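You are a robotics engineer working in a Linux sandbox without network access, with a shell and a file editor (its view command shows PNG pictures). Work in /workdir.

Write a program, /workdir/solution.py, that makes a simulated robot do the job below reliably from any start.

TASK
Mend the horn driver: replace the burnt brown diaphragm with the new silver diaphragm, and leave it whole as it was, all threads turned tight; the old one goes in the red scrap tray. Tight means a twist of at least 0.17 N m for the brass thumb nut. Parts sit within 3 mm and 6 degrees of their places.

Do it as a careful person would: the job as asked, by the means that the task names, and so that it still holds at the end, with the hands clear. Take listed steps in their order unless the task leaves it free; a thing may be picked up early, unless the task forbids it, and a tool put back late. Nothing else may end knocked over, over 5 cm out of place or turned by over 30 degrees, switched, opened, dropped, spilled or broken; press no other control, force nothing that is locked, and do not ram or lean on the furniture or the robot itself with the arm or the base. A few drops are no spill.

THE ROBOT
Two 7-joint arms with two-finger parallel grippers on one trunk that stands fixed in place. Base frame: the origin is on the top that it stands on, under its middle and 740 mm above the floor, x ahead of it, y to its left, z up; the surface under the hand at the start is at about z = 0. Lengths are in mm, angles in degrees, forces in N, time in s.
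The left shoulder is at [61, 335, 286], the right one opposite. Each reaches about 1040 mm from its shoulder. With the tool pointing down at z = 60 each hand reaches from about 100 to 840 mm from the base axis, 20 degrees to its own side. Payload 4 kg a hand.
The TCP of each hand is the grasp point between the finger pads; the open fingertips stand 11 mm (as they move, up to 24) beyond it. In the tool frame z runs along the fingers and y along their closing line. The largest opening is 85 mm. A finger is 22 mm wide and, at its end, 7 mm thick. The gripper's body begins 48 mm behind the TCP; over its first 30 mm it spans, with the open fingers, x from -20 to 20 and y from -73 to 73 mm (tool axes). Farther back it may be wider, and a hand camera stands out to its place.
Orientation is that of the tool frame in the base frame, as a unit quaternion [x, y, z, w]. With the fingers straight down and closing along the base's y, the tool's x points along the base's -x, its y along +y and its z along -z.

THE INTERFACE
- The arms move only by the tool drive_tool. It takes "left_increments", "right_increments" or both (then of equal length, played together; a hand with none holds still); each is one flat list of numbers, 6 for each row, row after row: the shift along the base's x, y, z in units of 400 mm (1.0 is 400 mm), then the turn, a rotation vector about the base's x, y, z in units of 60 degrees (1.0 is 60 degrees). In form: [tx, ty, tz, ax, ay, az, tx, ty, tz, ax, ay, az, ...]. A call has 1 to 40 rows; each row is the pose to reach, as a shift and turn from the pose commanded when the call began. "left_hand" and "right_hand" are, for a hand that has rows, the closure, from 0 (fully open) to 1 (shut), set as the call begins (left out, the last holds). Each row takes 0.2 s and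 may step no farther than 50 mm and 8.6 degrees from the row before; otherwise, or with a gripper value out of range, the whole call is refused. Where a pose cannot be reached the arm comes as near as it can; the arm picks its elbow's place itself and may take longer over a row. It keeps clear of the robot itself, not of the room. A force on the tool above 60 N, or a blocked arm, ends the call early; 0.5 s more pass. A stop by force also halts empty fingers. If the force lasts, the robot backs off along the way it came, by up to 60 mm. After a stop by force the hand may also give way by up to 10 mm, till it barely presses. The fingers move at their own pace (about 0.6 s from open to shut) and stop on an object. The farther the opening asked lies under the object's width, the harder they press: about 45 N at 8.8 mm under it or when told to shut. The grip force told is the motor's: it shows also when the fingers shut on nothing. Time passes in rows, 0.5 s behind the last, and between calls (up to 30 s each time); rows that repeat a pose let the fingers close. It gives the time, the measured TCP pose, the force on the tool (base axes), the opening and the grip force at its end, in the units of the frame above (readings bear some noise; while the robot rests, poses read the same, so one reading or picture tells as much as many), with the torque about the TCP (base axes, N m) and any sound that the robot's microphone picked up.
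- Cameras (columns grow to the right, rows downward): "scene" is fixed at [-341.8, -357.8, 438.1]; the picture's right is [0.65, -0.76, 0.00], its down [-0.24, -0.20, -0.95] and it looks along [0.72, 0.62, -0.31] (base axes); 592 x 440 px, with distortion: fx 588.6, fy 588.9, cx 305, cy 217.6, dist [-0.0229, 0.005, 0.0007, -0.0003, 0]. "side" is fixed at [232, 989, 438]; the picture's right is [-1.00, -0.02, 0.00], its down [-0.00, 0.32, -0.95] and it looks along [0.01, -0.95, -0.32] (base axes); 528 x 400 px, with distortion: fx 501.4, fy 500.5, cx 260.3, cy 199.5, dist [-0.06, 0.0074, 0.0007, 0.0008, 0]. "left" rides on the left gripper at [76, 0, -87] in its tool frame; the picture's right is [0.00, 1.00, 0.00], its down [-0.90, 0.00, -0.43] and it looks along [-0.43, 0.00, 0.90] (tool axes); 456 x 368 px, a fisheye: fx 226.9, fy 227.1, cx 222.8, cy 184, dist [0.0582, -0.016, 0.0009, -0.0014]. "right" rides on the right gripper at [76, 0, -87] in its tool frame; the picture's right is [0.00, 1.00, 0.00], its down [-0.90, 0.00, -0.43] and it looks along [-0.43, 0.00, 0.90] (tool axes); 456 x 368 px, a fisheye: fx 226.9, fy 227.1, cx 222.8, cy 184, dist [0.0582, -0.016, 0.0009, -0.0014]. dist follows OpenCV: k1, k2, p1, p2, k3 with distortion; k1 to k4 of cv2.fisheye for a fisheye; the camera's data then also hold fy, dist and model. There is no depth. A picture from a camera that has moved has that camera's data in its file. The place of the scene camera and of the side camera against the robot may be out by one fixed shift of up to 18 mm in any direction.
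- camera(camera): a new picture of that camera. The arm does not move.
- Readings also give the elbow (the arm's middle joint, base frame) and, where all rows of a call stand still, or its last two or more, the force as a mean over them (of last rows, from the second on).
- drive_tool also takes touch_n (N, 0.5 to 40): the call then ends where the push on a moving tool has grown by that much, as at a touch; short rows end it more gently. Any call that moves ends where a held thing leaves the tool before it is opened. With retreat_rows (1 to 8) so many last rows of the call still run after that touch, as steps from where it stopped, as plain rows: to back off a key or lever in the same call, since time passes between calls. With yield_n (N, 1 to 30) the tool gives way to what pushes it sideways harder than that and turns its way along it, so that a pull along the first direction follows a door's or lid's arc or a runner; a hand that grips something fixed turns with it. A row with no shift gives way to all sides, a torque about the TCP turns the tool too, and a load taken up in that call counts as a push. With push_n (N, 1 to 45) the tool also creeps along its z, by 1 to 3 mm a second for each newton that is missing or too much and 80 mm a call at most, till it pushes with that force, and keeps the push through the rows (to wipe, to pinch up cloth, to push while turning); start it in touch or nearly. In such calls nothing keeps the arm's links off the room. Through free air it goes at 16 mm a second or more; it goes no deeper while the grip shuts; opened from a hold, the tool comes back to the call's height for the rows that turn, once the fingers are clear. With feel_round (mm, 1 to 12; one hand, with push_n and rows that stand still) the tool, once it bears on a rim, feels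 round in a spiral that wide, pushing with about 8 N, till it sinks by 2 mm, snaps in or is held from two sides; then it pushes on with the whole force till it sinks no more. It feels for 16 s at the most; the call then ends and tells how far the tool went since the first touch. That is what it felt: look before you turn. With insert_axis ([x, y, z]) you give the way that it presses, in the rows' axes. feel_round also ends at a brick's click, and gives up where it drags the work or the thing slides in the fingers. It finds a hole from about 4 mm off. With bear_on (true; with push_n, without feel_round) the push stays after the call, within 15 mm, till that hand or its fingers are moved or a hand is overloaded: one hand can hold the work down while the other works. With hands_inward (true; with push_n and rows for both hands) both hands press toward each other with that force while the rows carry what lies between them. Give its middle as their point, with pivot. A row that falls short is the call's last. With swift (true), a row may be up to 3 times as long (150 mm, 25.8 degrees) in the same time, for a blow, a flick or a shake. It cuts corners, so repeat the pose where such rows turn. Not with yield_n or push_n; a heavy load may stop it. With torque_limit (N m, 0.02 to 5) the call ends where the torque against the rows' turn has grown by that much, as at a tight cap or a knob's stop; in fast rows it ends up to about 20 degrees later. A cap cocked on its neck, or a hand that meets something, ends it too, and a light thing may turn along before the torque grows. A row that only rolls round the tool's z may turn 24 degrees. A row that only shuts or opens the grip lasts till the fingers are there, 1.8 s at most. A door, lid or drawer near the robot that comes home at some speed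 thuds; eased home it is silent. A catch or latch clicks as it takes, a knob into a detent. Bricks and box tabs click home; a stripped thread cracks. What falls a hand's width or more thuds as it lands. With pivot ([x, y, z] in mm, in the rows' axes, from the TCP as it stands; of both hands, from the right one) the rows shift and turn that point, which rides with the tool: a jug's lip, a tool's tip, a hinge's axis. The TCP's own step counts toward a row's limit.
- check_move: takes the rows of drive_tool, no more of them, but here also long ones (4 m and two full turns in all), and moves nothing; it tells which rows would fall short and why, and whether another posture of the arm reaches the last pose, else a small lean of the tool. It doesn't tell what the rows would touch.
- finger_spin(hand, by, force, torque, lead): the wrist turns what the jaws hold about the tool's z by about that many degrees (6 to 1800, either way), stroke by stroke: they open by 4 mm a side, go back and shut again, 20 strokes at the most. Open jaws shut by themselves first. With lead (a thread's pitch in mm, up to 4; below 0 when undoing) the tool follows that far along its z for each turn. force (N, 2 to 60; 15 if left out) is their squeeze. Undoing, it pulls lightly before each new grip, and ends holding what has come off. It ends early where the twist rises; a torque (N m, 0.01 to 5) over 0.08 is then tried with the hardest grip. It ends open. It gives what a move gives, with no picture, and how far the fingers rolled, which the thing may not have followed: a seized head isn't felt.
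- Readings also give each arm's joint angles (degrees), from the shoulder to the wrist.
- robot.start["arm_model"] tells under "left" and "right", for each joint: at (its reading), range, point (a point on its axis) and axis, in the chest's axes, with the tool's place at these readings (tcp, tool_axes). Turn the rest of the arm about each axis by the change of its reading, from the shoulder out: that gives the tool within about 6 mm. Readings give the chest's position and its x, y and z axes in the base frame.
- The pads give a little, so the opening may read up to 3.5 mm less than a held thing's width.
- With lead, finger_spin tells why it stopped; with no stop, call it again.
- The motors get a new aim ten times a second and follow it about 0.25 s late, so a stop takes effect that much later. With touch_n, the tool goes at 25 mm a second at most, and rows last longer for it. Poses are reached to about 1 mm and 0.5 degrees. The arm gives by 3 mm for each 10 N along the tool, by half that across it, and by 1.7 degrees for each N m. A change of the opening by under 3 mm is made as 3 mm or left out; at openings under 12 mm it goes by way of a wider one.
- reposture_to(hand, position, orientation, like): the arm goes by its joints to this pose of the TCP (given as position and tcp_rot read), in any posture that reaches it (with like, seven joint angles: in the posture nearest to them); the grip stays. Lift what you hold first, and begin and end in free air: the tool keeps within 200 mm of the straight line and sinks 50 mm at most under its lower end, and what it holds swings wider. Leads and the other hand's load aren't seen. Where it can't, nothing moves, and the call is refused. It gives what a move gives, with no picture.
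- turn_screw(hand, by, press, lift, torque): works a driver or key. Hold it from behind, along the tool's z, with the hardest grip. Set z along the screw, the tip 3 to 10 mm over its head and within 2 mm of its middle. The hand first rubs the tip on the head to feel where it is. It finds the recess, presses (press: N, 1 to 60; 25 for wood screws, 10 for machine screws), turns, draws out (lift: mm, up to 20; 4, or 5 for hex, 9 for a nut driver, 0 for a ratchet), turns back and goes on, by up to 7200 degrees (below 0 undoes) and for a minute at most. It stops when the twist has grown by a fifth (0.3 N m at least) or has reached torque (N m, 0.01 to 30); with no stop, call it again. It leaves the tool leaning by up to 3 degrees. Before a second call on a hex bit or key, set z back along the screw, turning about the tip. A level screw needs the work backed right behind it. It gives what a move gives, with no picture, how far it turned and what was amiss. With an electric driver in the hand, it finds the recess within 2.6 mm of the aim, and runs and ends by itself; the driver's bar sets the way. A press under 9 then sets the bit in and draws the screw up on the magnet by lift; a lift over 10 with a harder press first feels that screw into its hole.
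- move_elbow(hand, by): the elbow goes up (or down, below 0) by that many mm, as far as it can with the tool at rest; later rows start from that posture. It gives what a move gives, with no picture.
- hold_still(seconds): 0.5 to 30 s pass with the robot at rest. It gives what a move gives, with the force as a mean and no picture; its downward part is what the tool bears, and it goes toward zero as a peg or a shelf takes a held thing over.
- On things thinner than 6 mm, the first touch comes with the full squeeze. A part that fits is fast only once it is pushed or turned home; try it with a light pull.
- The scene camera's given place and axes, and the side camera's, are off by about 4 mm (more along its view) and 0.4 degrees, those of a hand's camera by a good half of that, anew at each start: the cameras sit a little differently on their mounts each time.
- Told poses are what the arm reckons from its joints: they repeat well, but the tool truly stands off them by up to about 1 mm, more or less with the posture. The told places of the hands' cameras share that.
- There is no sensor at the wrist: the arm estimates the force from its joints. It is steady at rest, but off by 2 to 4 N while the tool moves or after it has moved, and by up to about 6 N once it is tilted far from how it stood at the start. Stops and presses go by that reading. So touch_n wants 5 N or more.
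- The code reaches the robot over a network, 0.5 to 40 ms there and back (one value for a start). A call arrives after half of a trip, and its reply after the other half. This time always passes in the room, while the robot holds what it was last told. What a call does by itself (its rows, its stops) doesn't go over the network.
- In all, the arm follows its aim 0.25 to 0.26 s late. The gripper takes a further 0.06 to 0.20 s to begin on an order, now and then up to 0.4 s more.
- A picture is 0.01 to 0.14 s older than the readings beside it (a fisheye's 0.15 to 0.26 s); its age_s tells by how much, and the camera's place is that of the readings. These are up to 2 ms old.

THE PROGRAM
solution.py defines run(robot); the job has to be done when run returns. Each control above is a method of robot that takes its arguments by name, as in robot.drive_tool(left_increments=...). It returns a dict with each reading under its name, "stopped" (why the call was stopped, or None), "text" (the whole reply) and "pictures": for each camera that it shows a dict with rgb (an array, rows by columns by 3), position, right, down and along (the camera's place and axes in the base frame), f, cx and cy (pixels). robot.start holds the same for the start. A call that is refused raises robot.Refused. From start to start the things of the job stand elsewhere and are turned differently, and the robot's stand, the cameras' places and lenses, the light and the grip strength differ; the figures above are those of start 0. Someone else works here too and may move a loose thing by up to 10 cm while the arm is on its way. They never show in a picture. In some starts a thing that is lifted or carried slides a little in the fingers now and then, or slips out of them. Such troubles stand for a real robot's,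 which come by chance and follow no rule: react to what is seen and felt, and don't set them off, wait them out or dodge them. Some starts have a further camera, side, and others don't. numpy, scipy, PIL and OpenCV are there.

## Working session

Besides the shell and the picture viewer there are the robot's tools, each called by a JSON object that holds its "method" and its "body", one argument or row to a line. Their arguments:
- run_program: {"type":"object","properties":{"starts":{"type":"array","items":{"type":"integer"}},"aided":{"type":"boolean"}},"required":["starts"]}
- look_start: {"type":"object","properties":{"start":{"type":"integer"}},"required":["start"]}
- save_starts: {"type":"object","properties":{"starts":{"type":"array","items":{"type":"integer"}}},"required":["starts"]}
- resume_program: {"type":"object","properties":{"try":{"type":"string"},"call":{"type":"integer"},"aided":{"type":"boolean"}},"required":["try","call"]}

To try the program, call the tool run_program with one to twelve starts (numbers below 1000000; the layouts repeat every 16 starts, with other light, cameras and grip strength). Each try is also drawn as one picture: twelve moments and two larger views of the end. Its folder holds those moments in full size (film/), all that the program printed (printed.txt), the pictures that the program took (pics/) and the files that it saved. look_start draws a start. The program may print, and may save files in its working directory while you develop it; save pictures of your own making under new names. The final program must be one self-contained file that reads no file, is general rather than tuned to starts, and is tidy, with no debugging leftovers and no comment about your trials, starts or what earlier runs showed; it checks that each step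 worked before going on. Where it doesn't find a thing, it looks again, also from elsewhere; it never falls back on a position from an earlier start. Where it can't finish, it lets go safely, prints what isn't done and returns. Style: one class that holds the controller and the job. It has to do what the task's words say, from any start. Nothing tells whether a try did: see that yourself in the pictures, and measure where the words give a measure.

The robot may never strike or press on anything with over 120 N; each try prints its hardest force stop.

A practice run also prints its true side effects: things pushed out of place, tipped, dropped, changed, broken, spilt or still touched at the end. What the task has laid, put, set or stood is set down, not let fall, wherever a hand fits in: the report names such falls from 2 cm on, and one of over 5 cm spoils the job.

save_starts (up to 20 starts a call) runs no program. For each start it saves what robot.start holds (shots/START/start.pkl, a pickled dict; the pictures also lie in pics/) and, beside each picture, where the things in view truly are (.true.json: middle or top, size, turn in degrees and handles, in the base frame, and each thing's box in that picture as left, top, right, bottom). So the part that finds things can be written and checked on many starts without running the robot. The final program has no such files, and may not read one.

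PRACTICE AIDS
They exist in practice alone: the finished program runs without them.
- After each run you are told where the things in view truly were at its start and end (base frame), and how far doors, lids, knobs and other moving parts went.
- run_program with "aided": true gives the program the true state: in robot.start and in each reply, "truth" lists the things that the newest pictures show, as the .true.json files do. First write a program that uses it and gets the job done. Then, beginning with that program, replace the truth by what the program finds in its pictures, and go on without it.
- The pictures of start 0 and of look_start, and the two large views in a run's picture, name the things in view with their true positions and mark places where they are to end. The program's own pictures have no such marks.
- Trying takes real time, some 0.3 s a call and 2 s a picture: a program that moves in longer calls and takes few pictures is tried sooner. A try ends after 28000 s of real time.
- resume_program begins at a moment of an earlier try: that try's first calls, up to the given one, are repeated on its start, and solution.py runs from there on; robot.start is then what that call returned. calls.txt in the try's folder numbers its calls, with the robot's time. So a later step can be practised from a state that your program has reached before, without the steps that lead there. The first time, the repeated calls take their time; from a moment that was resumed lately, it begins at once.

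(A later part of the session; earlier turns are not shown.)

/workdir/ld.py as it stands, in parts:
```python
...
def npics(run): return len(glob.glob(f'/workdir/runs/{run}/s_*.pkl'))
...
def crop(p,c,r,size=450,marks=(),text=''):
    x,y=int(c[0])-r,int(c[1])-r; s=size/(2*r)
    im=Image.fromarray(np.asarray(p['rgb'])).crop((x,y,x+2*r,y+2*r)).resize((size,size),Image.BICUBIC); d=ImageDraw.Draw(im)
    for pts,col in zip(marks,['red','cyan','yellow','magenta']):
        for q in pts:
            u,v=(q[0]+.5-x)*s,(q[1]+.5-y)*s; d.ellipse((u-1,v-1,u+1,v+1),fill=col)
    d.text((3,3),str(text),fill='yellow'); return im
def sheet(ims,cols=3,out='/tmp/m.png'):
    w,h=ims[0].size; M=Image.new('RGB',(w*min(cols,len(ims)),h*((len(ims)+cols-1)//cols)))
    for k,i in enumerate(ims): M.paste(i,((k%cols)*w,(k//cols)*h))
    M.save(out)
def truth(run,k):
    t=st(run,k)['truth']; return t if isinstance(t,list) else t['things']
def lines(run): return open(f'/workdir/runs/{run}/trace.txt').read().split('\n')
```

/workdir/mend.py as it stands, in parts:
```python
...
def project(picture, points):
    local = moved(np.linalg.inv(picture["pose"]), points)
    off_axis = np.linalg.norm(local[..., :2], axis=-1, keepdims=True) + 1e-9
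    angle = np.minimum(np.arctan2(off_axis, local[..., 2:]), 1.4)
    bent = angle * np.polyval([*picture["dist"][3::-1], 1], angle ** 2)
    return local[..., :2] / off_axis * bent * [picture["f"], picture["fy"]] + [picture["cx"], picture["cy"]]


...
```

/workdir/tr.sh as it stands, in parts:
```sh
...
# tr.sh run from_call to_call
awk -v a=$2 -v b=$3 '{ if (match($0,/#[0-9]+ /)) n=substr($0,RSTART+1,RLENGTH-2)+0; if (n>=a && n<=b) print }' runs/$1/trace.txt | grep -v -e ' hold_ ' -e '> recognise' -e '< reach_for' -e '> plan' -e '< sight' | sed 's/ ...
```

View /tmp/m.png

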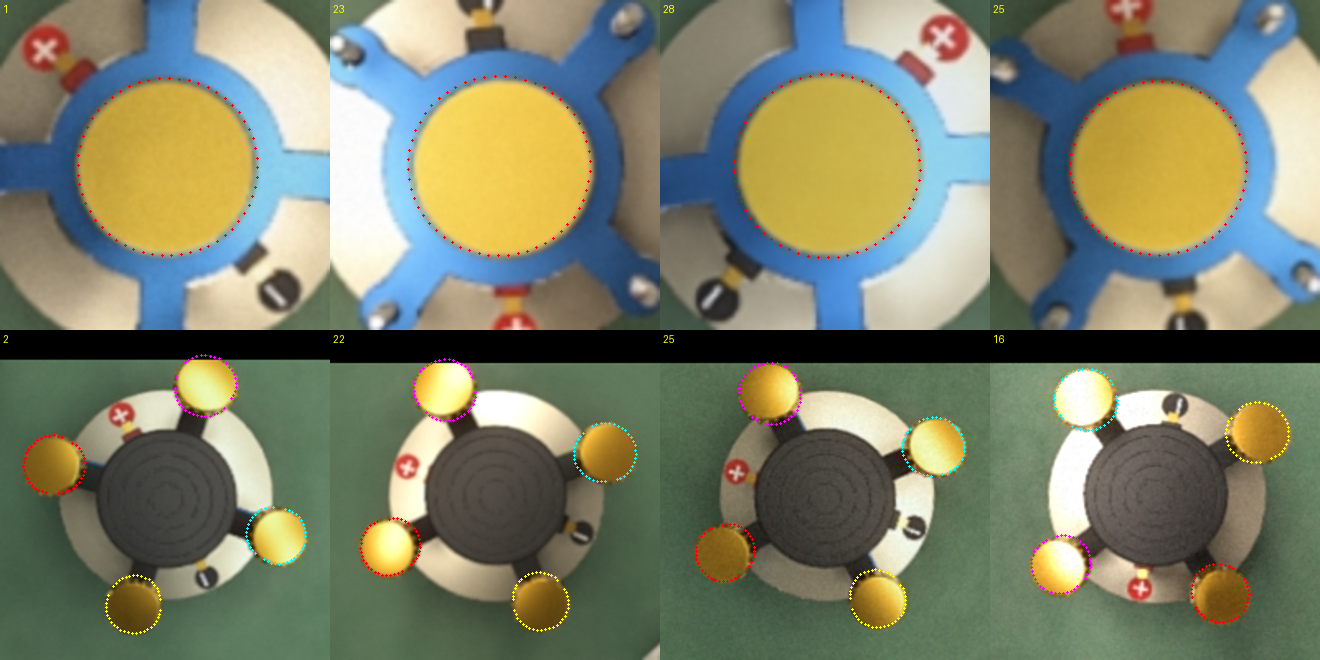

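```bash
cd /workdir && cat > ev.py <<'E'
import sys
from ld import *
# list truth changes of things not explained by being held; and hitch context
def hist(r,key):
    last=None
    for k in range(1,npics(r)+1):
        T=sorted((tuple(int(v) for v in t['centre']),t['tilt']) for t in truth(r,k) if key in t['name'] and 'centre' in t and (t['centre'][2]<30 or key!='nut'))
        new=[t for t in T if t not in (last or set())]; last=(last or set())|set(T)
        if new: print(k,new,end='; ')
    print()
def ctx(r,pat,n=10,after=0):
    L=[l for l in lines(r) if 'hold_' not in l and '> recogn' not in l and '> plan' not in l]; i=[i for i,l in enumerate(L) if pat in l][0]
    import re
    for l in L[i-n:i+1+after]: print(re.sub(r' +',' ',l).replace(' t0.0','').replace('[ ','[').replace(' ]',']')[:210])
E
python3 - <<'E'
from ev import *
hist('012_start4','nut'); ctx('012_start4','not in the fingers',3); ctx('012_start4',"can't be made",9)
hist('012_start15','nut'); ctx('012_start15',"can't be made",9)
hist('012_start30','nut'); ctx('012_start30',"can't be made",9)
E
```

```text
28 [((305, 23, 13), 0)]; 38 [((266, 251, 13), 0)]; 48 [((331, 219, 13), 0)]; 58 [((170, 35, 13), 0)]; 149 [((376, 63, 11), 92)]; 
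 > insert ()
 > sight (driver, <267.7 89.5 109.8 h68.2>)
 #778 2033s drive <298.4 26.2 80.8 h-77.7 t0.3> F[-0.8 1.5 0.5] Tz0.13 w17.3 g0.0 J[43 31 -12 116 11 34 16] STOP stopped in row 5 (left hand): the held thing left the tool; the commanded pose is now the measure
 ! sight the nut 1 is not in the fingersTraceback (most recent call last):
  File "<stdin>", line 2, in <module>
  File "/workdir/ev.py", line 12, in ctx
    L=[l for l in lines(r) if 'hold_' not in l and '> recogn' not in l and '> plan' not in l]; i=[i for i,l in enumerate(L) if pat in l][0]
                                                                                                 ~~~~~~~~~~~~~~~~~~~~~~~~~~~~~~~~~~~~~~~^^^
IndexError: list index out of range
```

```bash
cd /workdir && python3 - <<'E'
from ev import *
ctx('012_start4',"PIC 156",0,12)
hist('012_start15','nut'); ctx('012_start15',"can't be made",9)
hist('012_start30','nut'); ctx('012_start30',"can't be made",9)
E
```

```text
 #802 PIC 156
 #803 2070s drive <329.0 100.6 99.2 h-40.3 t0.2> F[0.6 0.2 -0.8] Tz0.07 w17.3 g0.1 J[35 25 -7 121 5 35 -5] 
 #805 PIC 157
 = fit <373.8 61.6 0.0 h0.0> -> (<375.5 61.4 0.0 h-0.0>, 0.44)
 < recognise <375.5 61.4 0.0 h-0.0>
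> sight (nut 1)
 #806 2074s drive <317.6 110.9 132.9 h-40.3 t0.2> F[-1. 0.3 0.3] Tz0.11 w17.3 g0.0 J[34 19 -8 121 4 40 -4] 
 #808 PIC 158
 = fit <373.9 61.5 0.0 h0.0> -> (<377.3 60.7 0.0 h0.0>, 0.51)
 < recognise <377.3 60.7 0.0 h0.0>
 #809 2077s drive <361.0 74.1 108.5 h-40.3 t0.3> F[-1.1 0.5 -0.4] Tz0.07 w17.3 g0.0 J[36 28 -7 113 5 40 -5] 
 #811 PIC 159
 > search (nut 1)
28 [((565, 88, 13), 0)]; 46 [((642, -154, 13), 0)]; 56 [((534, -98, 13), 0)]; 66 [((558, -182, 13), 0)]; 140 [((572, -195, 11), 92)]; 
 #866 PIC 170
 #867 2338s drive <451.6 -215.2 498.0 h16.6 t22.7> F[3.1 -0.7 -2.4] Tz-0.19 w68.0 g0.2 J[15 -2 -1 78 0 82 0] 
 #868 2341s drive <378.4 -274.0 632.7 h9.9 t29.9> F[3.8 0.3 -2.6] Tz-0.29 w68.0 g0.0 J[12 -10 2 60 1 100 0] 
 #870 PIC 171
 #871 2347s drive <489.4 -220.9 176.3 h14.2 t5.6> F[3.5 1.4 -1.6] Tz-0.08 w68.0 g0.1 J[13 23 -1 104 0 47 0] 
 #872 2349s drive <513.5 -207.4 75.3 h14.9 t0.3> F[1.3 0.2 -1.8] Tz-0.14 w68.0 g0.1 J[15 38 0 100 1 42 -1] 
 #874 PIC 172
 = fit <571.8 -197.4 0.0 h0.0> -> (<573.1 -197.7 0.0 h-29.3>, 0.39)
 < recognise <573.1 -197.7 0.0 h-29.3>
 ! reach_for the nut 2 can't be made out well enough
28 [((494, 50, 13), 0)]; 38 [((541, -55, 13), 0)]; 48 [((456, -30, 13), 0)]; 58 [((478, -118, 13), 0)]; 87 [((547, 46, 13), 180)]; 149 [((493, 50, 13), 1)]; 
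 = fit <950.0 -53.7 4.0 h0.0> -> (<947.4 -54.5 4.0 h5.9>, 0.65)
 = fit <947.4 -54.5 4.0 h57.9> -> (<947.2 -54.7 4.0 h48.3>, 0.78)
 < recognise <947.2 -54.7 4.0 h48.3>
 > sight (old diaphragm)
 #512 1610s drive <851.2 -85.1 62.2 h17.4 t24.0> F[4.1 0.9 -0.8] Tz0.09 w66.4 g0.0 J[22 71 18 34 -19 52 7] 
 #514 PIC 99
 = fit <950.0 -53.5 4.0 h0.0> -> (<947.5 -54.4 4.0 h-36.2>, 0.59)
 = fit <947.5 -54.4 4.0 h-36.2> -> (<947.4 -54.4 4.0 h-40.9>, 0.50)
 < recognise <947.4 -54.4 4.0 h-40.9>
! scrap the old diaphragm can't be made out well enough
```

```bash
cd /workdir && python3 - <<'E'
from ev import *
for r,c in (('012_start15',[642,-154]),('012_start30',[541,-55])):
    print(max(k for k in range(1,npics(r)) if any('nut' in t['name'] and t['centre'][:2]==c for t in truth(r,k))))
ctx('012_start15',"PIC 140",22,0)
print()
ctx('012_start30',"PIC 87",22,0)
E
```

```text
139
86
 < holds_fast True
 > spin_on (900.00)
 #738 2119s finge <634.5 23.1 108.9 h157.0 t0.7> F[0.4 -1.1 1.3] Tz-0.02 w32.7 g0.1 J[16 61 -35 51 30 75 160] {'by': 900.0, 'lead': 0.8, 'force': 15, 'torque': 0.26} TEXT fingers rolled: 890.0 strokes: 6
 < spin_on False
> screw_on (nut 2)
 > bring_to_seat (nut 2)
 > reach_for (nut 2, fn)
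 < plan {hand=right grasp=<0.0 -0.0 38.8 h-0.0> goal=<653.1 -66.5 71.0 h57.2> direct=True}
 > rest ()
 #739 2122s drive <510.1 104.2 232.0 h-154.7 t7.4> F[-0.6 2.2 -0.5] Tz0.04 w32.7 g0.0 J[6 37 -31 74 13 78 119] 
 #740 2123s move_ <510.4 103.9 231.7 h-154.8 t7.4> F[-1. 0.8 0.1] Tz-0.09 w32.7 g0.0 J[10 36 -25 74 9 77 122] {'by': 200}
 #741 2126s drive <418.4 123.1 374.9 h-101.3 t15.7> F[0.1 0.5 -0.5] Tz-0.05 w32.7 g0.1 J[3 12 -19 84 -12 82 81] 
 #742 2126s move_ <418.6 122.9 374.7 h-101.3 t15.7> F[0.1 0.6 -0.5] Tz-0.05 w32.7 g0.0 J[3 12 -19 83 -12 82 81] {'by': 200}
 #743 2129s drive <400.4 166.0 509.6 h-52.8 t23.4> F[-1.8 -0.2 0.6] Tz-0.07 w32.7 g0.1 J[-1 -4 -13 77 -16 88 38] 
 #744 2132s drive <377.6 273.7 632.4 h-10.1 t29.7> F[-1. -1. 1.] Tz0.0 w32.7 g0.1 J[-8 -10 -11 60 -6 100 5] 
 > sight (nut 2, <644.8 -154.2 38.8 h29.7>)
 #745 2137s drive <540.1 -204.6 175.8 h25.9 t5.7> F[1.9 1.5 -0.5] Tz-0.03 w68.0 g0.1 J[15 29 2 94 -3 52 14] 
 #746 2139s drive <578.8 -191.2 76.0 h29.8 t0.1> F[1.3 0.8 -0.8] Tz-0.15 w68.0 g0.1 J[16 44 3 85 -3 50 17] 
 #748 PIC 139
 = fit <645.1 -154.5 0.0 h0.0> -> (<644.5 -154.5 0.0 h0.1>, 0.90)
 < recognise <644.5 -154.5 0.0 h0.1>
 #749 2142s drive <626.3 -164.6 75.3 h29.8 t0.1> F[1.1 -0.4 -0.2] Tz-0.16 w68.0 g0.0 J[18 50 3 72 -3 57 16] 
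 #751 PIC 140

 > reach_for (old diaphragm, fn)
 < plan {hand=right grasp=<-7.6 0.0 25.7 h-0.0 t40.0> goal=<946.8 -58.7 4.0 h30.0> direct=True}
 > sight (old diaphragm, <608.0 -81.5 25.7 h30.1 t40.0>)
 #451 1511s drive <503.4 -141.8 62.0 h30.1 t39.9> F[1.8 2.7 -1.] Tz-0.17 w66.7 g0.1 J[5 41 -18 137 -2 -35 18] 
 #453 PIC 83
 = fit <616.3 -76.2 0.0 h0.0> -> (<618.1 -75.0 0.0 h14.9>, 0.29)
 = fit <618.1 -75.0 0.0 h29.9> -> (<620.1 -73.7 0.0 h31.4>, 0.41)
 < recognise <620.1 -73.7 0.0 h31.4>
 < sight pic
 #454 1515s drive <614.0 -77.4 62.1 h31.7 t40.1> F[0.9 1.8 -0.4] Tz0.08 w66.7 g0.0 J[12 45 -14 113 -5 -17 19] 
 #455 1516s drive <613.9 -77.5 62.2 h31.7 t40.1> F[0.9 1.8 -0.5] Tz0.08 w66.7 g0.1 J[12 45 -14 113 -5 -17 19] {'right_hand': 0.19999999999999996}
 #457 PIC 84
 = fit <620.1 -73.7 0.0 h31.4> -> (<615.3 -76.8 0.0 h29.7>, 1.00)
 < plan {hand=right grasp=<-7.6 0.0 25.7 h-0.0 t40.0> goal=<946.8 -58.7 4.0 h30.0> direct=True}
 > sight (old diaphragm, <613.7 -77.6 25.7 h31.4 t40.0>)
 #458 1522s drive <510.7 -140.9 61.5 h31.2 t39.9> F[2.3 3.6 -0.5] Tz-0.2 w66.7 g0.0 J[3 41 -18 135 0 -33 18] 
 #460 PIC 85
 = fit <616.1 -76.0 0.0 h0.0> -> (<619.0 -74.2 0.0 h0.2>, 0.23)
 > search (old diaphragm)
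 #461 1527s drive <586.8 -88.7 292.1 h24.6 t0.2> F[0.8 3.5 -1.3] Tz0.06 w66.7 g0.0 J[26 39 4 53 -2 88 2] 
 #463 PIC 86
 #464 1532s drive <560.9 -101.7 70.4 h24.6 t0.3> F[-0.8 1.3 0.] Tz0.13 w66.7 g0.0 J[27 46 4 83 -4 51 3] 
 #466 PIC 87
```

```bash
cd /workdir && python3 - <<'E'
from ev import *
ims=[]
def add(r,k,c,rad=40):
    p=pic(r,k); c=project(p,np.array(c,float)); C=p['colours']
    ims.append(crop(p,c,rad,200,text=f"{r[-2:]} {k}")); ims.append(crop(dict(rgb=np.dstack([C['solid']*255,C['brass']*255,C['pink']*255]).astype('uint8')),c,rad,200))
for k in (158,159): add('012_start4',k,(376,63,11))
for k in (172,174): add('012_start15',k,(566,-190,11))
for k in (154,155): add('012_start30',k,(547,46,11))
for k in (85,): add('012_start30',k,(615,-77,11),60)
for k in (99,): add('012_start30',k,(948,-55,11),60)
r='012_start21'; ctx(r,'not in the fingers',3,0); hist(r,'ring'); hist(r,'pad'); ctx(r,'fell short',8,5)
sheet(ims,8)
E
```

```text
 > insert ()
 > sight (driver, <277.2 128.9 77.7 h50.7>)
 #538 1586s drive <352.7 -42.8 79.5 h37.8 t0.4> F[3.4 -0.9 -1.6] Tz-0.06 w52.8 g0.2 J[54 32 13 112 -11 37 4] STOP stopped in row 10 (right hand): the held thing left the tool; the commanded pose is now the meas
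 ! sight the ring is not in the fingers
1 [((277, 129, 61), 0)]; 76 [((337, -174, 74), 0)]; 77 [((403, -134, 5), 0)]; 94 [((404, -135, 5), 0)]; 95 [((370, -66, 5), 0)]; 101 [((335, 81, 136), 0)]; 103 [((277, 128, 61), 0)]; 
71 [((277, 129, 67), 0)]; 76 [((337, -174, 80), 0)]; 77 [((403, -134, 11), 0)]; 94 [((404, -135, 11), 0)]; 95 [((370, -66, 11), 0)]; 101 [((335, 81, 142), 0)]; 
 #614 1707s drive <161.0 -53.0 500.1 h70.0 t0.2> F[2.3 0.7 -1.4] Tz-0.04 w68.1 g0.0 J[68 0 -1 71 0 109 0] 
 #616 PIC 110
 #617 1713s drive <64.4 138.5 294.8 h89.6 t0.4> F[2.4 -0.1 1.] Tz0.03 w68.1 g0.1 J[85 23 -7 80 3 77 -2] 
 #618 1718s drive <-160.2 278.9 138.4 h110.0 t0.3> F[1.4 0.5 -2.8] Tz-0.01 w68.1 g0.0 J[102 57 -22 49 19 77 -9] 
 #619 1719s drive <-173.0 284.1 138.9 h110.7 t0.2> F[1.9 -0.3 -2.4] Tz0.05 w68.1 g0.0 J[102 59 -26 46 23 79 -10] 
 #620 1720s move_ <-172.9 284.1 139.1 h110.7 t0.2> F[1.8 -0.2 -2.3] Tz0.05 w68.1 g0.0 J[102 59 -26 46 23 79 -10] {'by': 200}
 #622 PIC 111
 #623 1725s drive <-46.0 269.3 294.2 h99.8 t0.3> F[1.9 0.5 -2.3] Tz-0.04 w68.1 g0.1 J[91 46 -26 42 18 94 -8] 
 ! search the right hand fell short of its pose
! install the right hand fell short of its pose
> install (pad)
 > is_seated (pad)
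 > sight (driver)
 #624 1726s drive <-44.9 269.5 293.7 h99.8 t0.2> F[2. -0.2 -2.2] Tz-0.01 w68.1 g0.1 J[91 46 -26 42 18 94 -8] 
```

View /tmp/m.png

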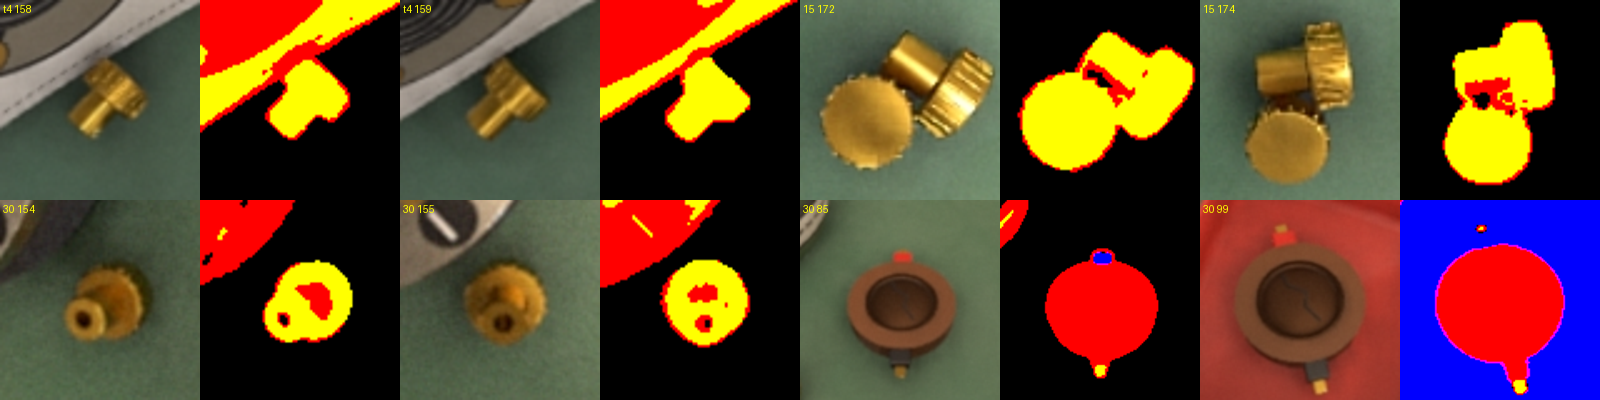

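```bash
cd /workdir; wc -l mend.py tail.py; sed -n 1,420p mend.py
```

```text
 1095 mend.py
   81 tail.py
 1176 total
"""Mend the horn driver.

The four thumb nuts, the back cover and the clamp ring (with the pad that lies in it) come off and
are set on the table. The burnt diaphragm goes into the scrap tray, the new one into its seat with
the red terminal at the red mark, and the rest goes back on.

Poses are 4 x 4 matrices in the base frame (mm, degrees). The frame of a thing lies in the middle
of its underside. The heading of the tool is the side on which its camera stands.
"""
from functools import lru_cache
from types import SimpleNamespace

import cv2
import numpy as np
from scipy import ndimage
from scipy.optimize import least_squares
from scipy.spatial.transform import Rotation


# ---------------------------------------------------------------------------------------- geometry

def frame(position=(0, 0, 0), heading=0.0, pitch=0.0):
    pose = np.eye(4)
    pose[:3, :3] = Rotation.from_euler("ZY", [heading, pitch], degrees=True).as_matrix()
    pose[:len(position), 3] = position
    return pose


def tool_frame(position, heading, lean=0.0):
    """The tool pointing down, its fingers swung toward the heading by the lean."""
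    return frame(position, heading + 180, lean + 180)


def nudge(change):
    """The pose made of a shift and a rotation vector."""
    pose = frame(change[:3])
    pose[:3, :3] = Rotation.from_rotvec(change[3:6], degrees=True).as_matrix()
    return pose


def difference(start, end):
    """The shift and the rotation vector that lead from one pose to another."""
    turn = Rotation.from_matrix(end[:3, :3] @ start[:3, :3].T).as_rotvec(degrees=True)
    return end[:3, 3] - start[:3, 3], turn


def near(one, other, distance, angle=180):
    shift, turn = difference(one, other)
    return np.linalg.norm(shift) <= distance and np.linalg.norm(turn) <= angle


def shifted(pose, shift):
    pose = pose.copy()
    pose[:len(shift), 3] += shift
    return pose


def raised(pose, height):
    return shifted(pose, (0, 0, height))


def moved(pose, points):
    return np.asarray(points) @ pose[:3, :3].T + pose[:3, 3]


def bearing(vector):
    return np.degrees(np.arctan2(vector[1], vector[0]))


def towards(angle):
    return np.stack([np.cos(np.radians(angle)), np.sin(np.radians(angle))], -1)


def wrap(angle):
    return (angle + 180) % 360 - 180


def box(*ranges, spacing=9):
    """Points on the faces of a box."""
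    axes = [np.linspace(low, high, int(np.ceil((high - low) / spacing)) + 1) for low, high in ranges]
    points = np.stack(np.meshgrid(*axes), -1).reshape(-1, 3)
    return points[(points[:, :, None] == np.array(ranges)).any((1, 2))]


def circles(radii, heights, count=36):
    """Points on circles round the z axis."""
    ring = towards(np.arange(count) * 360 / count)
    return np.vstack([np.c_[radius * ring, np.full(count, z)] for radius in radii for z in heights])


def arc(radius, low, high, centre=(0, 0), middle=0, span=360):
    """Part of an outline: rows of x, y, the outward normal, and the heights between which the wall stands."""
    count = max(5, int(2 * np.radians(span) * radius ** 0.5))
    normals = towards(middle + span * ((np.arange(count) + 0.5) / count - 0.5))
    return np.c_[centre + radius * normals, normals, np.tile([low, high], (count, 1))]


def flanks(direction, inner, outer, half_width, low, high):
    """Part of an outline: the two sides of a spoke."""
    along, across = towards(direction), towards(direction + 90)
    return np.array([[*(along * distance + across * side * half_width), *(across * side), low, high]
                     for distance in np.linspace(inner, outer, 5) for side in (-1, 1)])


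# ------------------------------------------------------------------------------------------ things

STUD_RADIUS, STUD_TOP = 45.5, 81
STUD_ANGLES = (45, 225, 135, 315)       # in the crosswise order in which the nuts are worked
THREAD_PITCH, THREAD_LENGTH = 0.8, 5
RUN_DOWN = 1800                         # degrees that a nut goes on freely
TIGHTENING_TORQUE = 0.26


def spider(radius, body_height, arm_height):
    """The outline of a round body with four arms that end in eyes for the studs."""
    return np.vstack([piece for angle in STUD_ANGLES for piece in (
        arc(radius, 0.5, body_height, middle=angle + 45, span=50),
        flanks(angle, 32, 39, 6, 0.5, arm_height),
        arc(7.8, 0.5, arm_height, STUD_RADIUS * towards(angle), angle, 220))])


def kind(colour, radius, extent, height, outline=None, mark=None, seat=None, grip_at=0, turns=(0,), play=0):
    """What is known of a thing.

    radius is that of its round body and extent that of all of it. mark (colour, radius, height,
    how many, angle of the first) shows how it is turned. seat is its place in the driver. The
    fingertips go down to grip_at, at one of the turns, or on the table up to play beside them.
    """
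    return SimpleNamespace(**locals())


def diaphragm(colour):
    outline = np.vstack([arc(28, 0.5, 11.7, middle=angle, span=150) for angle in (90, 270)]
                        + [flanks(angle, 30, 34.5, 5, 6, 12) for angle in (0, 180)])
    return kind(colour, 28, 41, 15, outline, ("pink", 32, 12, 1, 0), (0, 0, 44), 3.5, (0, 180), 40)


ANY_TURN = tuple(range(0, 360, 30))
NUTS = [f"nut {number}" for number in (1, 2, 3, 4)]
THINGS = {
    "driver": kind("solid", 54, 58, 97, np.vstack(
        [arc(54.3, 43.5, 43.5, middle=angle + 45, span=56) for angle in STUD_ANGLES]
        + [arc(6.25, 44.3, 44.3, (x, 0), side, 110) for x in (-47, 47) for side in (90, 270)]),
        ("pink", 47, 44, 1, 0)),
    "tray": kind("red", 60, 92, 25),
    "old diaphragm": diaphragm("brown"),
    "new diaphragm": diaphragm("white"),
    "ring": kind("gaudy", 29, 54, 18, spider(29, 9.7, 9.7), ("blue", 37, 10, 4, 45), (0, 0, 56), 2.5, ANY_TURN[::3]),
    "pad": kind("yellow", 21, 21, 14, arc(21, 1, 13), None, (0, 0, 60), 7.5, ANY_TURN),
    "cover": kind("black", 29.5, 54, 16, spider(29.3, 13.2, 4.7), ("black", 37, 5, 4, 45), (0, 0, 66), 4, ANY_TURN[::3]),
    **{name: kind("brass", 11, 11, 25, arc(10.9, 13.5, 24), None, (*STUD_RADIUS * towards(angle), 71), 15, ANY_TURN)
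       for name, angle in zip(NUTS, STUD_ANGLES)},
}
TRAY_FLOOR, TRAY_INSIDE = 4, 54
LEAFLET_HALF, LEAFLET_HEIGHT, LEAFLET_SLOPE = np.array([210, 96.5]), 265, 1.73
NUT_HEAD = np.array([0, 0, 19])
NUT_SOLIDS = (circles([10.9], [13.5, 24], 18), circles([6], [0, 13.5], 18))
LYING_TILTS, FALLING_TILT = (73, 90), 115     # from the last a nut sinks onto its side


def toppled(pose):
    return pose[2, 2] < 0.9


def tipped(ground, tilt):
    """The pose of a nut that rests at a tilt, with its head over a pose on the ground."""
    pose = frame(pitch=tilt) @ frame(-NUT_HEAD)
    return ground @ raised(pose, -moved(pose, np.vstack(NUT_SOLIDS))[:, 2].min())


def ground_under(nut):
    """The pose on the ground from which a nut is tipped."""
    return frame((*moved(nut, NUT_HEAD)[:2], moved(nut, np.vstack(NUT_SOLIDS))[:, 2].min()), bearing(nut[:, 1]) - 90)


# ------------------------------------------------------------------------------------------- robot

SIDES = {"left": 1, "right": -1}
UPPER_ARM, FOREARM, HAND = 420, 314, 310
REACH = (258, 729)                      # from shoulder to wrist
CAMERA_PLACE = np.array([76, 0, -87])
LEANS = (0, 10, 20, 30, 40, 47, 53, 58, -15, -30)
HAND_BODY = np.vstack([box((-20, 20), (-73, 73), (-95, -48)), box((40, 108), (-20, 20), (-125, -72)),
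                       box((-85, 0), (-45, 45), (-195, -160)), circles([45], range(-310, -77, 21))])

# Places of the wrist about its shoulder: inward swing, distance, height, the tool's twist and lean.
REST = (10, 168, 901, 0, 30)
REST_JOINTS = [10, -10, 0, 60, 0, 100, 0]
LOOKOUTS = (REST, (25, 380, 800, 0, 30), (45, 320, 835, 0, 20), (70, 295, 810, 0, 0), (25, 280, 810, 0, 0))

# The table is mapped in square cells. What isn't seen to be bare counts as this high.
CELL = 2.5
CELLS = np.stack(np.meshgrid(np.arange(-200, 1300, CELL), np.arange(-750, 750, CELL), indexing="ij"), -1)
UNKNOWN_HEIGHT = 110


def fingertip(opening):
    """How far the fingertips stand beyond the TCP."""
    return np.interp(opening, [20, 40, 55, 70, 85], [24, 22.3, 20, 16.2, 11])


@lru_cache
def hand_hull(opening):
    half, tip = opening / 2, fingertip(opening)
    finger = np.vstack([box((-11, 11), (half, half + 8), (tip - 36, tip), spacing=5),
                        box((-14, 14), (half, half + 20), (tip - 48, tip - 34)),
                        box((-14, 14), (half, half + 32), (-48, tip - 46))])
    return np.vstack([finger, finger * [1, -1, 1], HAND_BODY])


def cell_of(points):
    index = np.round((np.asarray(points)[..., :2] - CELLS[0, 0]) / CELL).astype(int)
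    return tuple(np.clip(index, 0, np.array(CELLS.shape[:2]) - 1).T)


def distance_to(point):
    return np.hypot(CELLS[..., 0] - point[0], CELLS[..., 1] - point[1])


# ------------------------------------------------------------------------------------------ vision

def develop(shot, mount):
    """A hand camera's picture with the camera's pose and masks of colours, balanced on the green table."""
    pose = np.eye(4)
    pose[:3] = np.stack([shot["right"], shot["down"], shot["along"], shot["position"]], 1)
    image = cv2.GaussianBlur(np.asarray(shot["rgb"], np.float32), (0, 0), 0.7)
    r, g, b = np.log(image + 8).transpose(2, 0, 1)
    greenish = (g - (r + b) / 2 > 0.12) & (abs(r - b) < 0.45) & (g > 3.5)
    if greenish.sum() < 200:
        greenish = g > 0
    warmth = (np.median((r - b)[greenish]) + 0.07) / 2
    red, blue, light = r - warmth - g, b + warmth - g, g - np.median(g[greenish])
    rows, columns = np.indices(g.shape) - np.array([shot["cy"], shot["cx"]])[:, None, None]
    table = (red < -0.1) & (blue < -0.06) & (red + blue < -0.24) & (blue > -0.45)
    grey = (abs(red) < 0.15) & (abs(blue) < 0.2) & ~table
    yellow = (blue < np.clip(light, 0, 0.3) - 0.45) & (red < 0.35) & ~table
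    colours = {
        "seen": (rows < 28) & (np.hypot(rows, columns) < 1.08 * shot["f"]),
        "table": table,
        "solid": ~table & (red < 0.55),
        "black": grey & (light < -0.1),
        "white": grey & (light > -0.1),
        "yellow": yellow,
        "brass": yellow | (grey & (light > 0.25)),
        "blue": blue - red > 0.3,
        "gaudy": yellow | (blue - red > 0.3),
        "red": red > 0.55,
        "pink": (red > 0.2) & (red + blue > 0.15),
        "brown": (red > 0.15) & (red < 0.55) & (blue < -0.12) & (blue > -0.55) & (light < 0.05),
    }
    return dict(shot, pose=pose @ mount, image=image, colours=colours)


def project(picture, points):
    local = moved(np.linalg.inv(picture["pose"]), points)
    off_axis = np.linalg.norm(local[..., :2], axis=-1, keepdims=True) + 1e-9
    angle = np.minimum(np.arctan2(off_axis, local[..., 2:]), 1.4)
    bent = angle * np.polyval([*picture["dist"][3::-1], 1], angle ** 2)
    return local[..., :2] / off_axis * bent * [picture["f"], picture["fy"]] + [picture["cx"], picture["cy"]]


def sample(image, pixels, outside=0.0):
    columns, rows = np.moveaxis(pixels, -1, 0).astype(np.float32)
    return cv2.remap(image.astype(np.float32), columns, rows, cv2.INTER_LINEAR, borderValue=(outside,) * 3)


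def colour_at(picture, colour, points):
    return sample(picture["colours"][colour], project(picture, points)[None])[0]


def from_above(picture, height, *masks):
    """Masks of a picture laid onto the cells, as if all that they show lay at one height."""
    pixels = project(picture, np.dstack([CELLS, np.full(CELLS.shape[:2], height)]))
    return [sample(mask & picture["colours"]["seen"], pixels) for mask in masks]


def average(layer, kernel):
    return cv2.filter2D(layer.astype(np.float32), -1, (kernel / kernel.sum()).astype(np.float32))


def offsets(reach):
    """The places of the cells round a middle one."""
    steps = np.arange(-int(reach / CELL), int(reach / CELL) + 1) * CELL
    return np.stack(np.meshgrid(steps, steps, indexing="ij"), -1)


def find_blob(picture, thing, allowed):
    """The score and the place of the best patch of the thing's colour and size with free ground round it."""
    colours = picture["colours"]
    own, ground, seen = from_above(picture, thing.height / 2, colours[thing.colour],
                                   (colours["table"] | colours["red"]) & ~colours[thing.colour], colours["seen"])
    distance = np.linalg.norm(offsets(thing.extent + 16), axis=2)
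    around = (distance > thing.extent + 4) & (distance < thing.extent + 16)
    score = average(own, distance < 0.9 * thing.radius) * average(ground, around)
    score *= allowed / np.maximum(average(seen, around), 0.7)
    place = CELLS[np.unravel_index(score.argmax(), score.shape)]
    for _ in range(3):
        weights = own * (distance_to(place) < thing.extent + 4) + 1e-12
        place = np.tensordot(weights, CELLS, 2) / weights.sum()
    return score.max(), place


def find_heading(picture, thing, pose):
    """The pose turned so that the thing's marks lie where the picture shows them."""
    colour, radius, height, count, first = thing.mark
    found = colour_at(picture, colour, moved(pose, circles([radius - 2, radius, radius + 2], [height], 360)))
    along = ndimage.gaussian_filter1d(found.reshape(-1, 360 // count).mean(0), 6, mode="wrap")
    return pose @ frame(heading=along.argmax() - first) if along.max() > 0.12 else None


def match_edges(picture, outline, pose, reach):
    """Points of an outline's silhouette, their normals in the picture, and the edges found along those."""
    eye = moved(np.linalg.inv(pose), picture["pose"][:3, 3])
    facing = ((eye[:2] - outline[:, :2]) * outline[:, 2:4]).sum(1) > 0
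    points = np.c_[outline[:, :2], np.where(facing, outline[:, 4], outline[:, 5])]
    pixels = project(picture, moved(pose, points))
    ahead = project(picture, moved(pose, points + 0.2 * np.c_[-outline[:, 3], outline[:, 2], 0 * facing])) - pixels
    normals = ahead[:, ::-1] * [-1, 1] / np.linalg.norm(ahead, axis=1, keepdims=True)
    steps = np.arange(-reach - 0.75, reach + 0.8, 0.25)
    profile = sample(picture["image"], pixels[:, None] + steps[:, None] * normals[:, None], np.nan)
    contrast = np.nan_to_num(np.linalg.norm(profile[:, 4:] - profile[:, :-4], axis=2))
    before, here, after, steps = contrast[:, :-2], contrast[:, 1:-1], contrast[:, 2:], steps[3:-3]
    peaks = here * (here >= before) * (here > after) * (1 - 0.5 * (steps / reach) ** 2)
    best = np.arange(len(points)), peaks.argmax(1)
    offset = steps[best[1]] + 0.125 * (after - before)[best] / np.maximum((2 * here - before - after)[best], 1e-6)
    found = peaks[best] > 5
    return points[found], normals[found], (pixels + offset[:, None] * normals)[found]


def misfit(picture, matches, pose):
    points, normals, pixels = matches
    return ((project(picture, moved(pose, points)) - pixels) * normals).sum(1)


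def fit_outline(picture, outline, pose, reaches=(6, 3, 1.5), any_height=False):
    """Shift and turn an outline onto the picture's edges. Also gives the share of it that fits."""
    free = np.array([1, 1, any_height])
    for reach in reaches:
        matches = match_edges(picture, outline, pose, reach)
        result = least_squares(lambda v: np.r_[misfit(picture, matches, pose @ frame(free * v[:3], v[3])), 0.1 * v],
                               np.zeros(4), loss="cauchy", f_scale=reach / 5)
        pose = pose @ frame(free * result.x[:3], result.x[3])
    return pose, (abs(result.fun[:-4]) < 0.7).sum() / len(outline)


def fit_mount(pictures, poses):
    """How a camera truly sits on its mount, so that its pictures agree on where the driver stands; and how well."""
    outline, change = THINGS["driver"].outline, np.zeros(9)
    views = [(picture, fit_outline(picture, outline, pose, any_height=True)[0]) for picture, pose in zip(pictures, poses)]

    def corrected(v):
        return [(dict(picture, pose=picture["pose"] @ nudge(v)), poses[0] @ frame(v[6:8], v[8])) for picture in pictures]

    def errors(v):
        return np.concatenate([misfit(picture, found, pose) for (picture, pose), found in zip(corrected(v), matches)]
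                              + [0.1 * v[:3], v[3:6]])

    for reach in (3, 3, 1.5):
        matches = [match_edges(picture, outline, pose, reach) for picture, pose in views]
        change = least_squares(errors, change, loss="soft_l1", f_scale=0.3).x
        views = corrected(change)
    return nudge(change), (abs(errors(change)) < 0.7).sum() / len(outline) / len(pictures)


def nut_overlap(picture, pose):
    """How well a nut's silhouette covers what stands out from the ground there, and the pixels between them."""
    drawn = np.zeros(picture["image"].shape[:2], np.uint8)
    for solid in NUT_SOLIDS:
        corners = np.round(16 * project(picture, moved(pose, solid))).astype(np.int32)
        cv2.fillConvexPoly(drawn, cv2.convexHull(corners), 1, shift=4)
    found = cv2.dilate(drawn, np.ones((25, 25), np.uint8)) & picture["colours"]["solid"]
    if not found.any():
        return 0, np.zeros(2)
    offset = cv2.findNonZero(found).mean(0) - cv2.findNonZero(drawn).mean(0)
    return (drawn & found).sum() / (drawn | found).sum(), offset.ravel()


def find_attitude(above, aslant, ground):
    """The pose of a nut that stands, lies or stands on its head near a pose on the ground, or None."""
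    pixels = project(above, ground[:3, 3] + [[0, 0, 0], [1, 0, 0], [0, 1, 0]])
    scale = np.linalg.inv(pixels[1:] - pixels[0])
    poses = [ground]
    for turn, tilt in [(0, 180)] + [(turn, tilt) for turn in range(0, 360, 4) for tilt in LYING_TILTS]:
        pose = tipped(ground @ frame(heading=turn), tilt)
        poses.append(shifted(pose, nut_overlap(above, pose)[1] @ scale))
    scores = [nut_overlap(above, pose)[0] + nut_overlap(aslant, pose)[0] for pose in poses]
    return poses[np.argmax(scores)] if max(scores) > 1.1 else None


def table_top(bare):
    """The cells that the bare ones enclose."""
    bare = ndimage.binary_opening(bare, iterations=4)
    labels, _ = ndimage.label(bare)
    largest = labels == np.bincount(labels[bare]).argmax()
    hull = cv2.convexHull(cv2.findNonZero(largest.astype(np.uint8)))
    return cv2.fillConvexPoly(np.zeros(bare.shape, np.uint8), hull, 1) > 0


def leaflet_points(pose):
    """Points on the leaning face of the leaflet and on its foot."""
    face = box((-LEAFLET_HALF[0], LEAFLET_HALF[0]), (0, 0), (0, LEAFLET_HEIGHT), spacing=20)
    face[:, 1] = face[:, 2] / LEAFLET_SLOPE - LEAFLET_HALF[1]
    return moved(pose, np.vstack([face, box(*zip(-LEAFLET_HALF, LEAFLET_HALF), (0, 0), spacing=40)]))


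def find_leaflet(bare, pictures):
    """The pose of the leaflet's stand: it hides the table under it, and has bare table in front and beside."""
    best_score, best_pose, table = 0.2, None, table_top(bare)
    for heading in range(0, 360, 2):
        local = offsets(260) @ frame(heading=heading)[:2, :2]
        outside = (abs(local) - LEAFLET_HALF).max(2)
        score = table * (average(bare, (outside > 0) & (outside < 20) & (local[..., 1] < 40))
                         - 2 * average(bare, (outside < 0) & (outside > -40)))
        pose = frame(CELLS[np.unravel_index(score.argmax(), score.shape)], heading)
        see_through = max(colour_at(picture, "table", leaflet_points(pose)).mean() for picture in pictures)
        if score.max() - see_through > best_score:
            best_score, best_pose = score.max() - see_through, pose
    return best_pose
```

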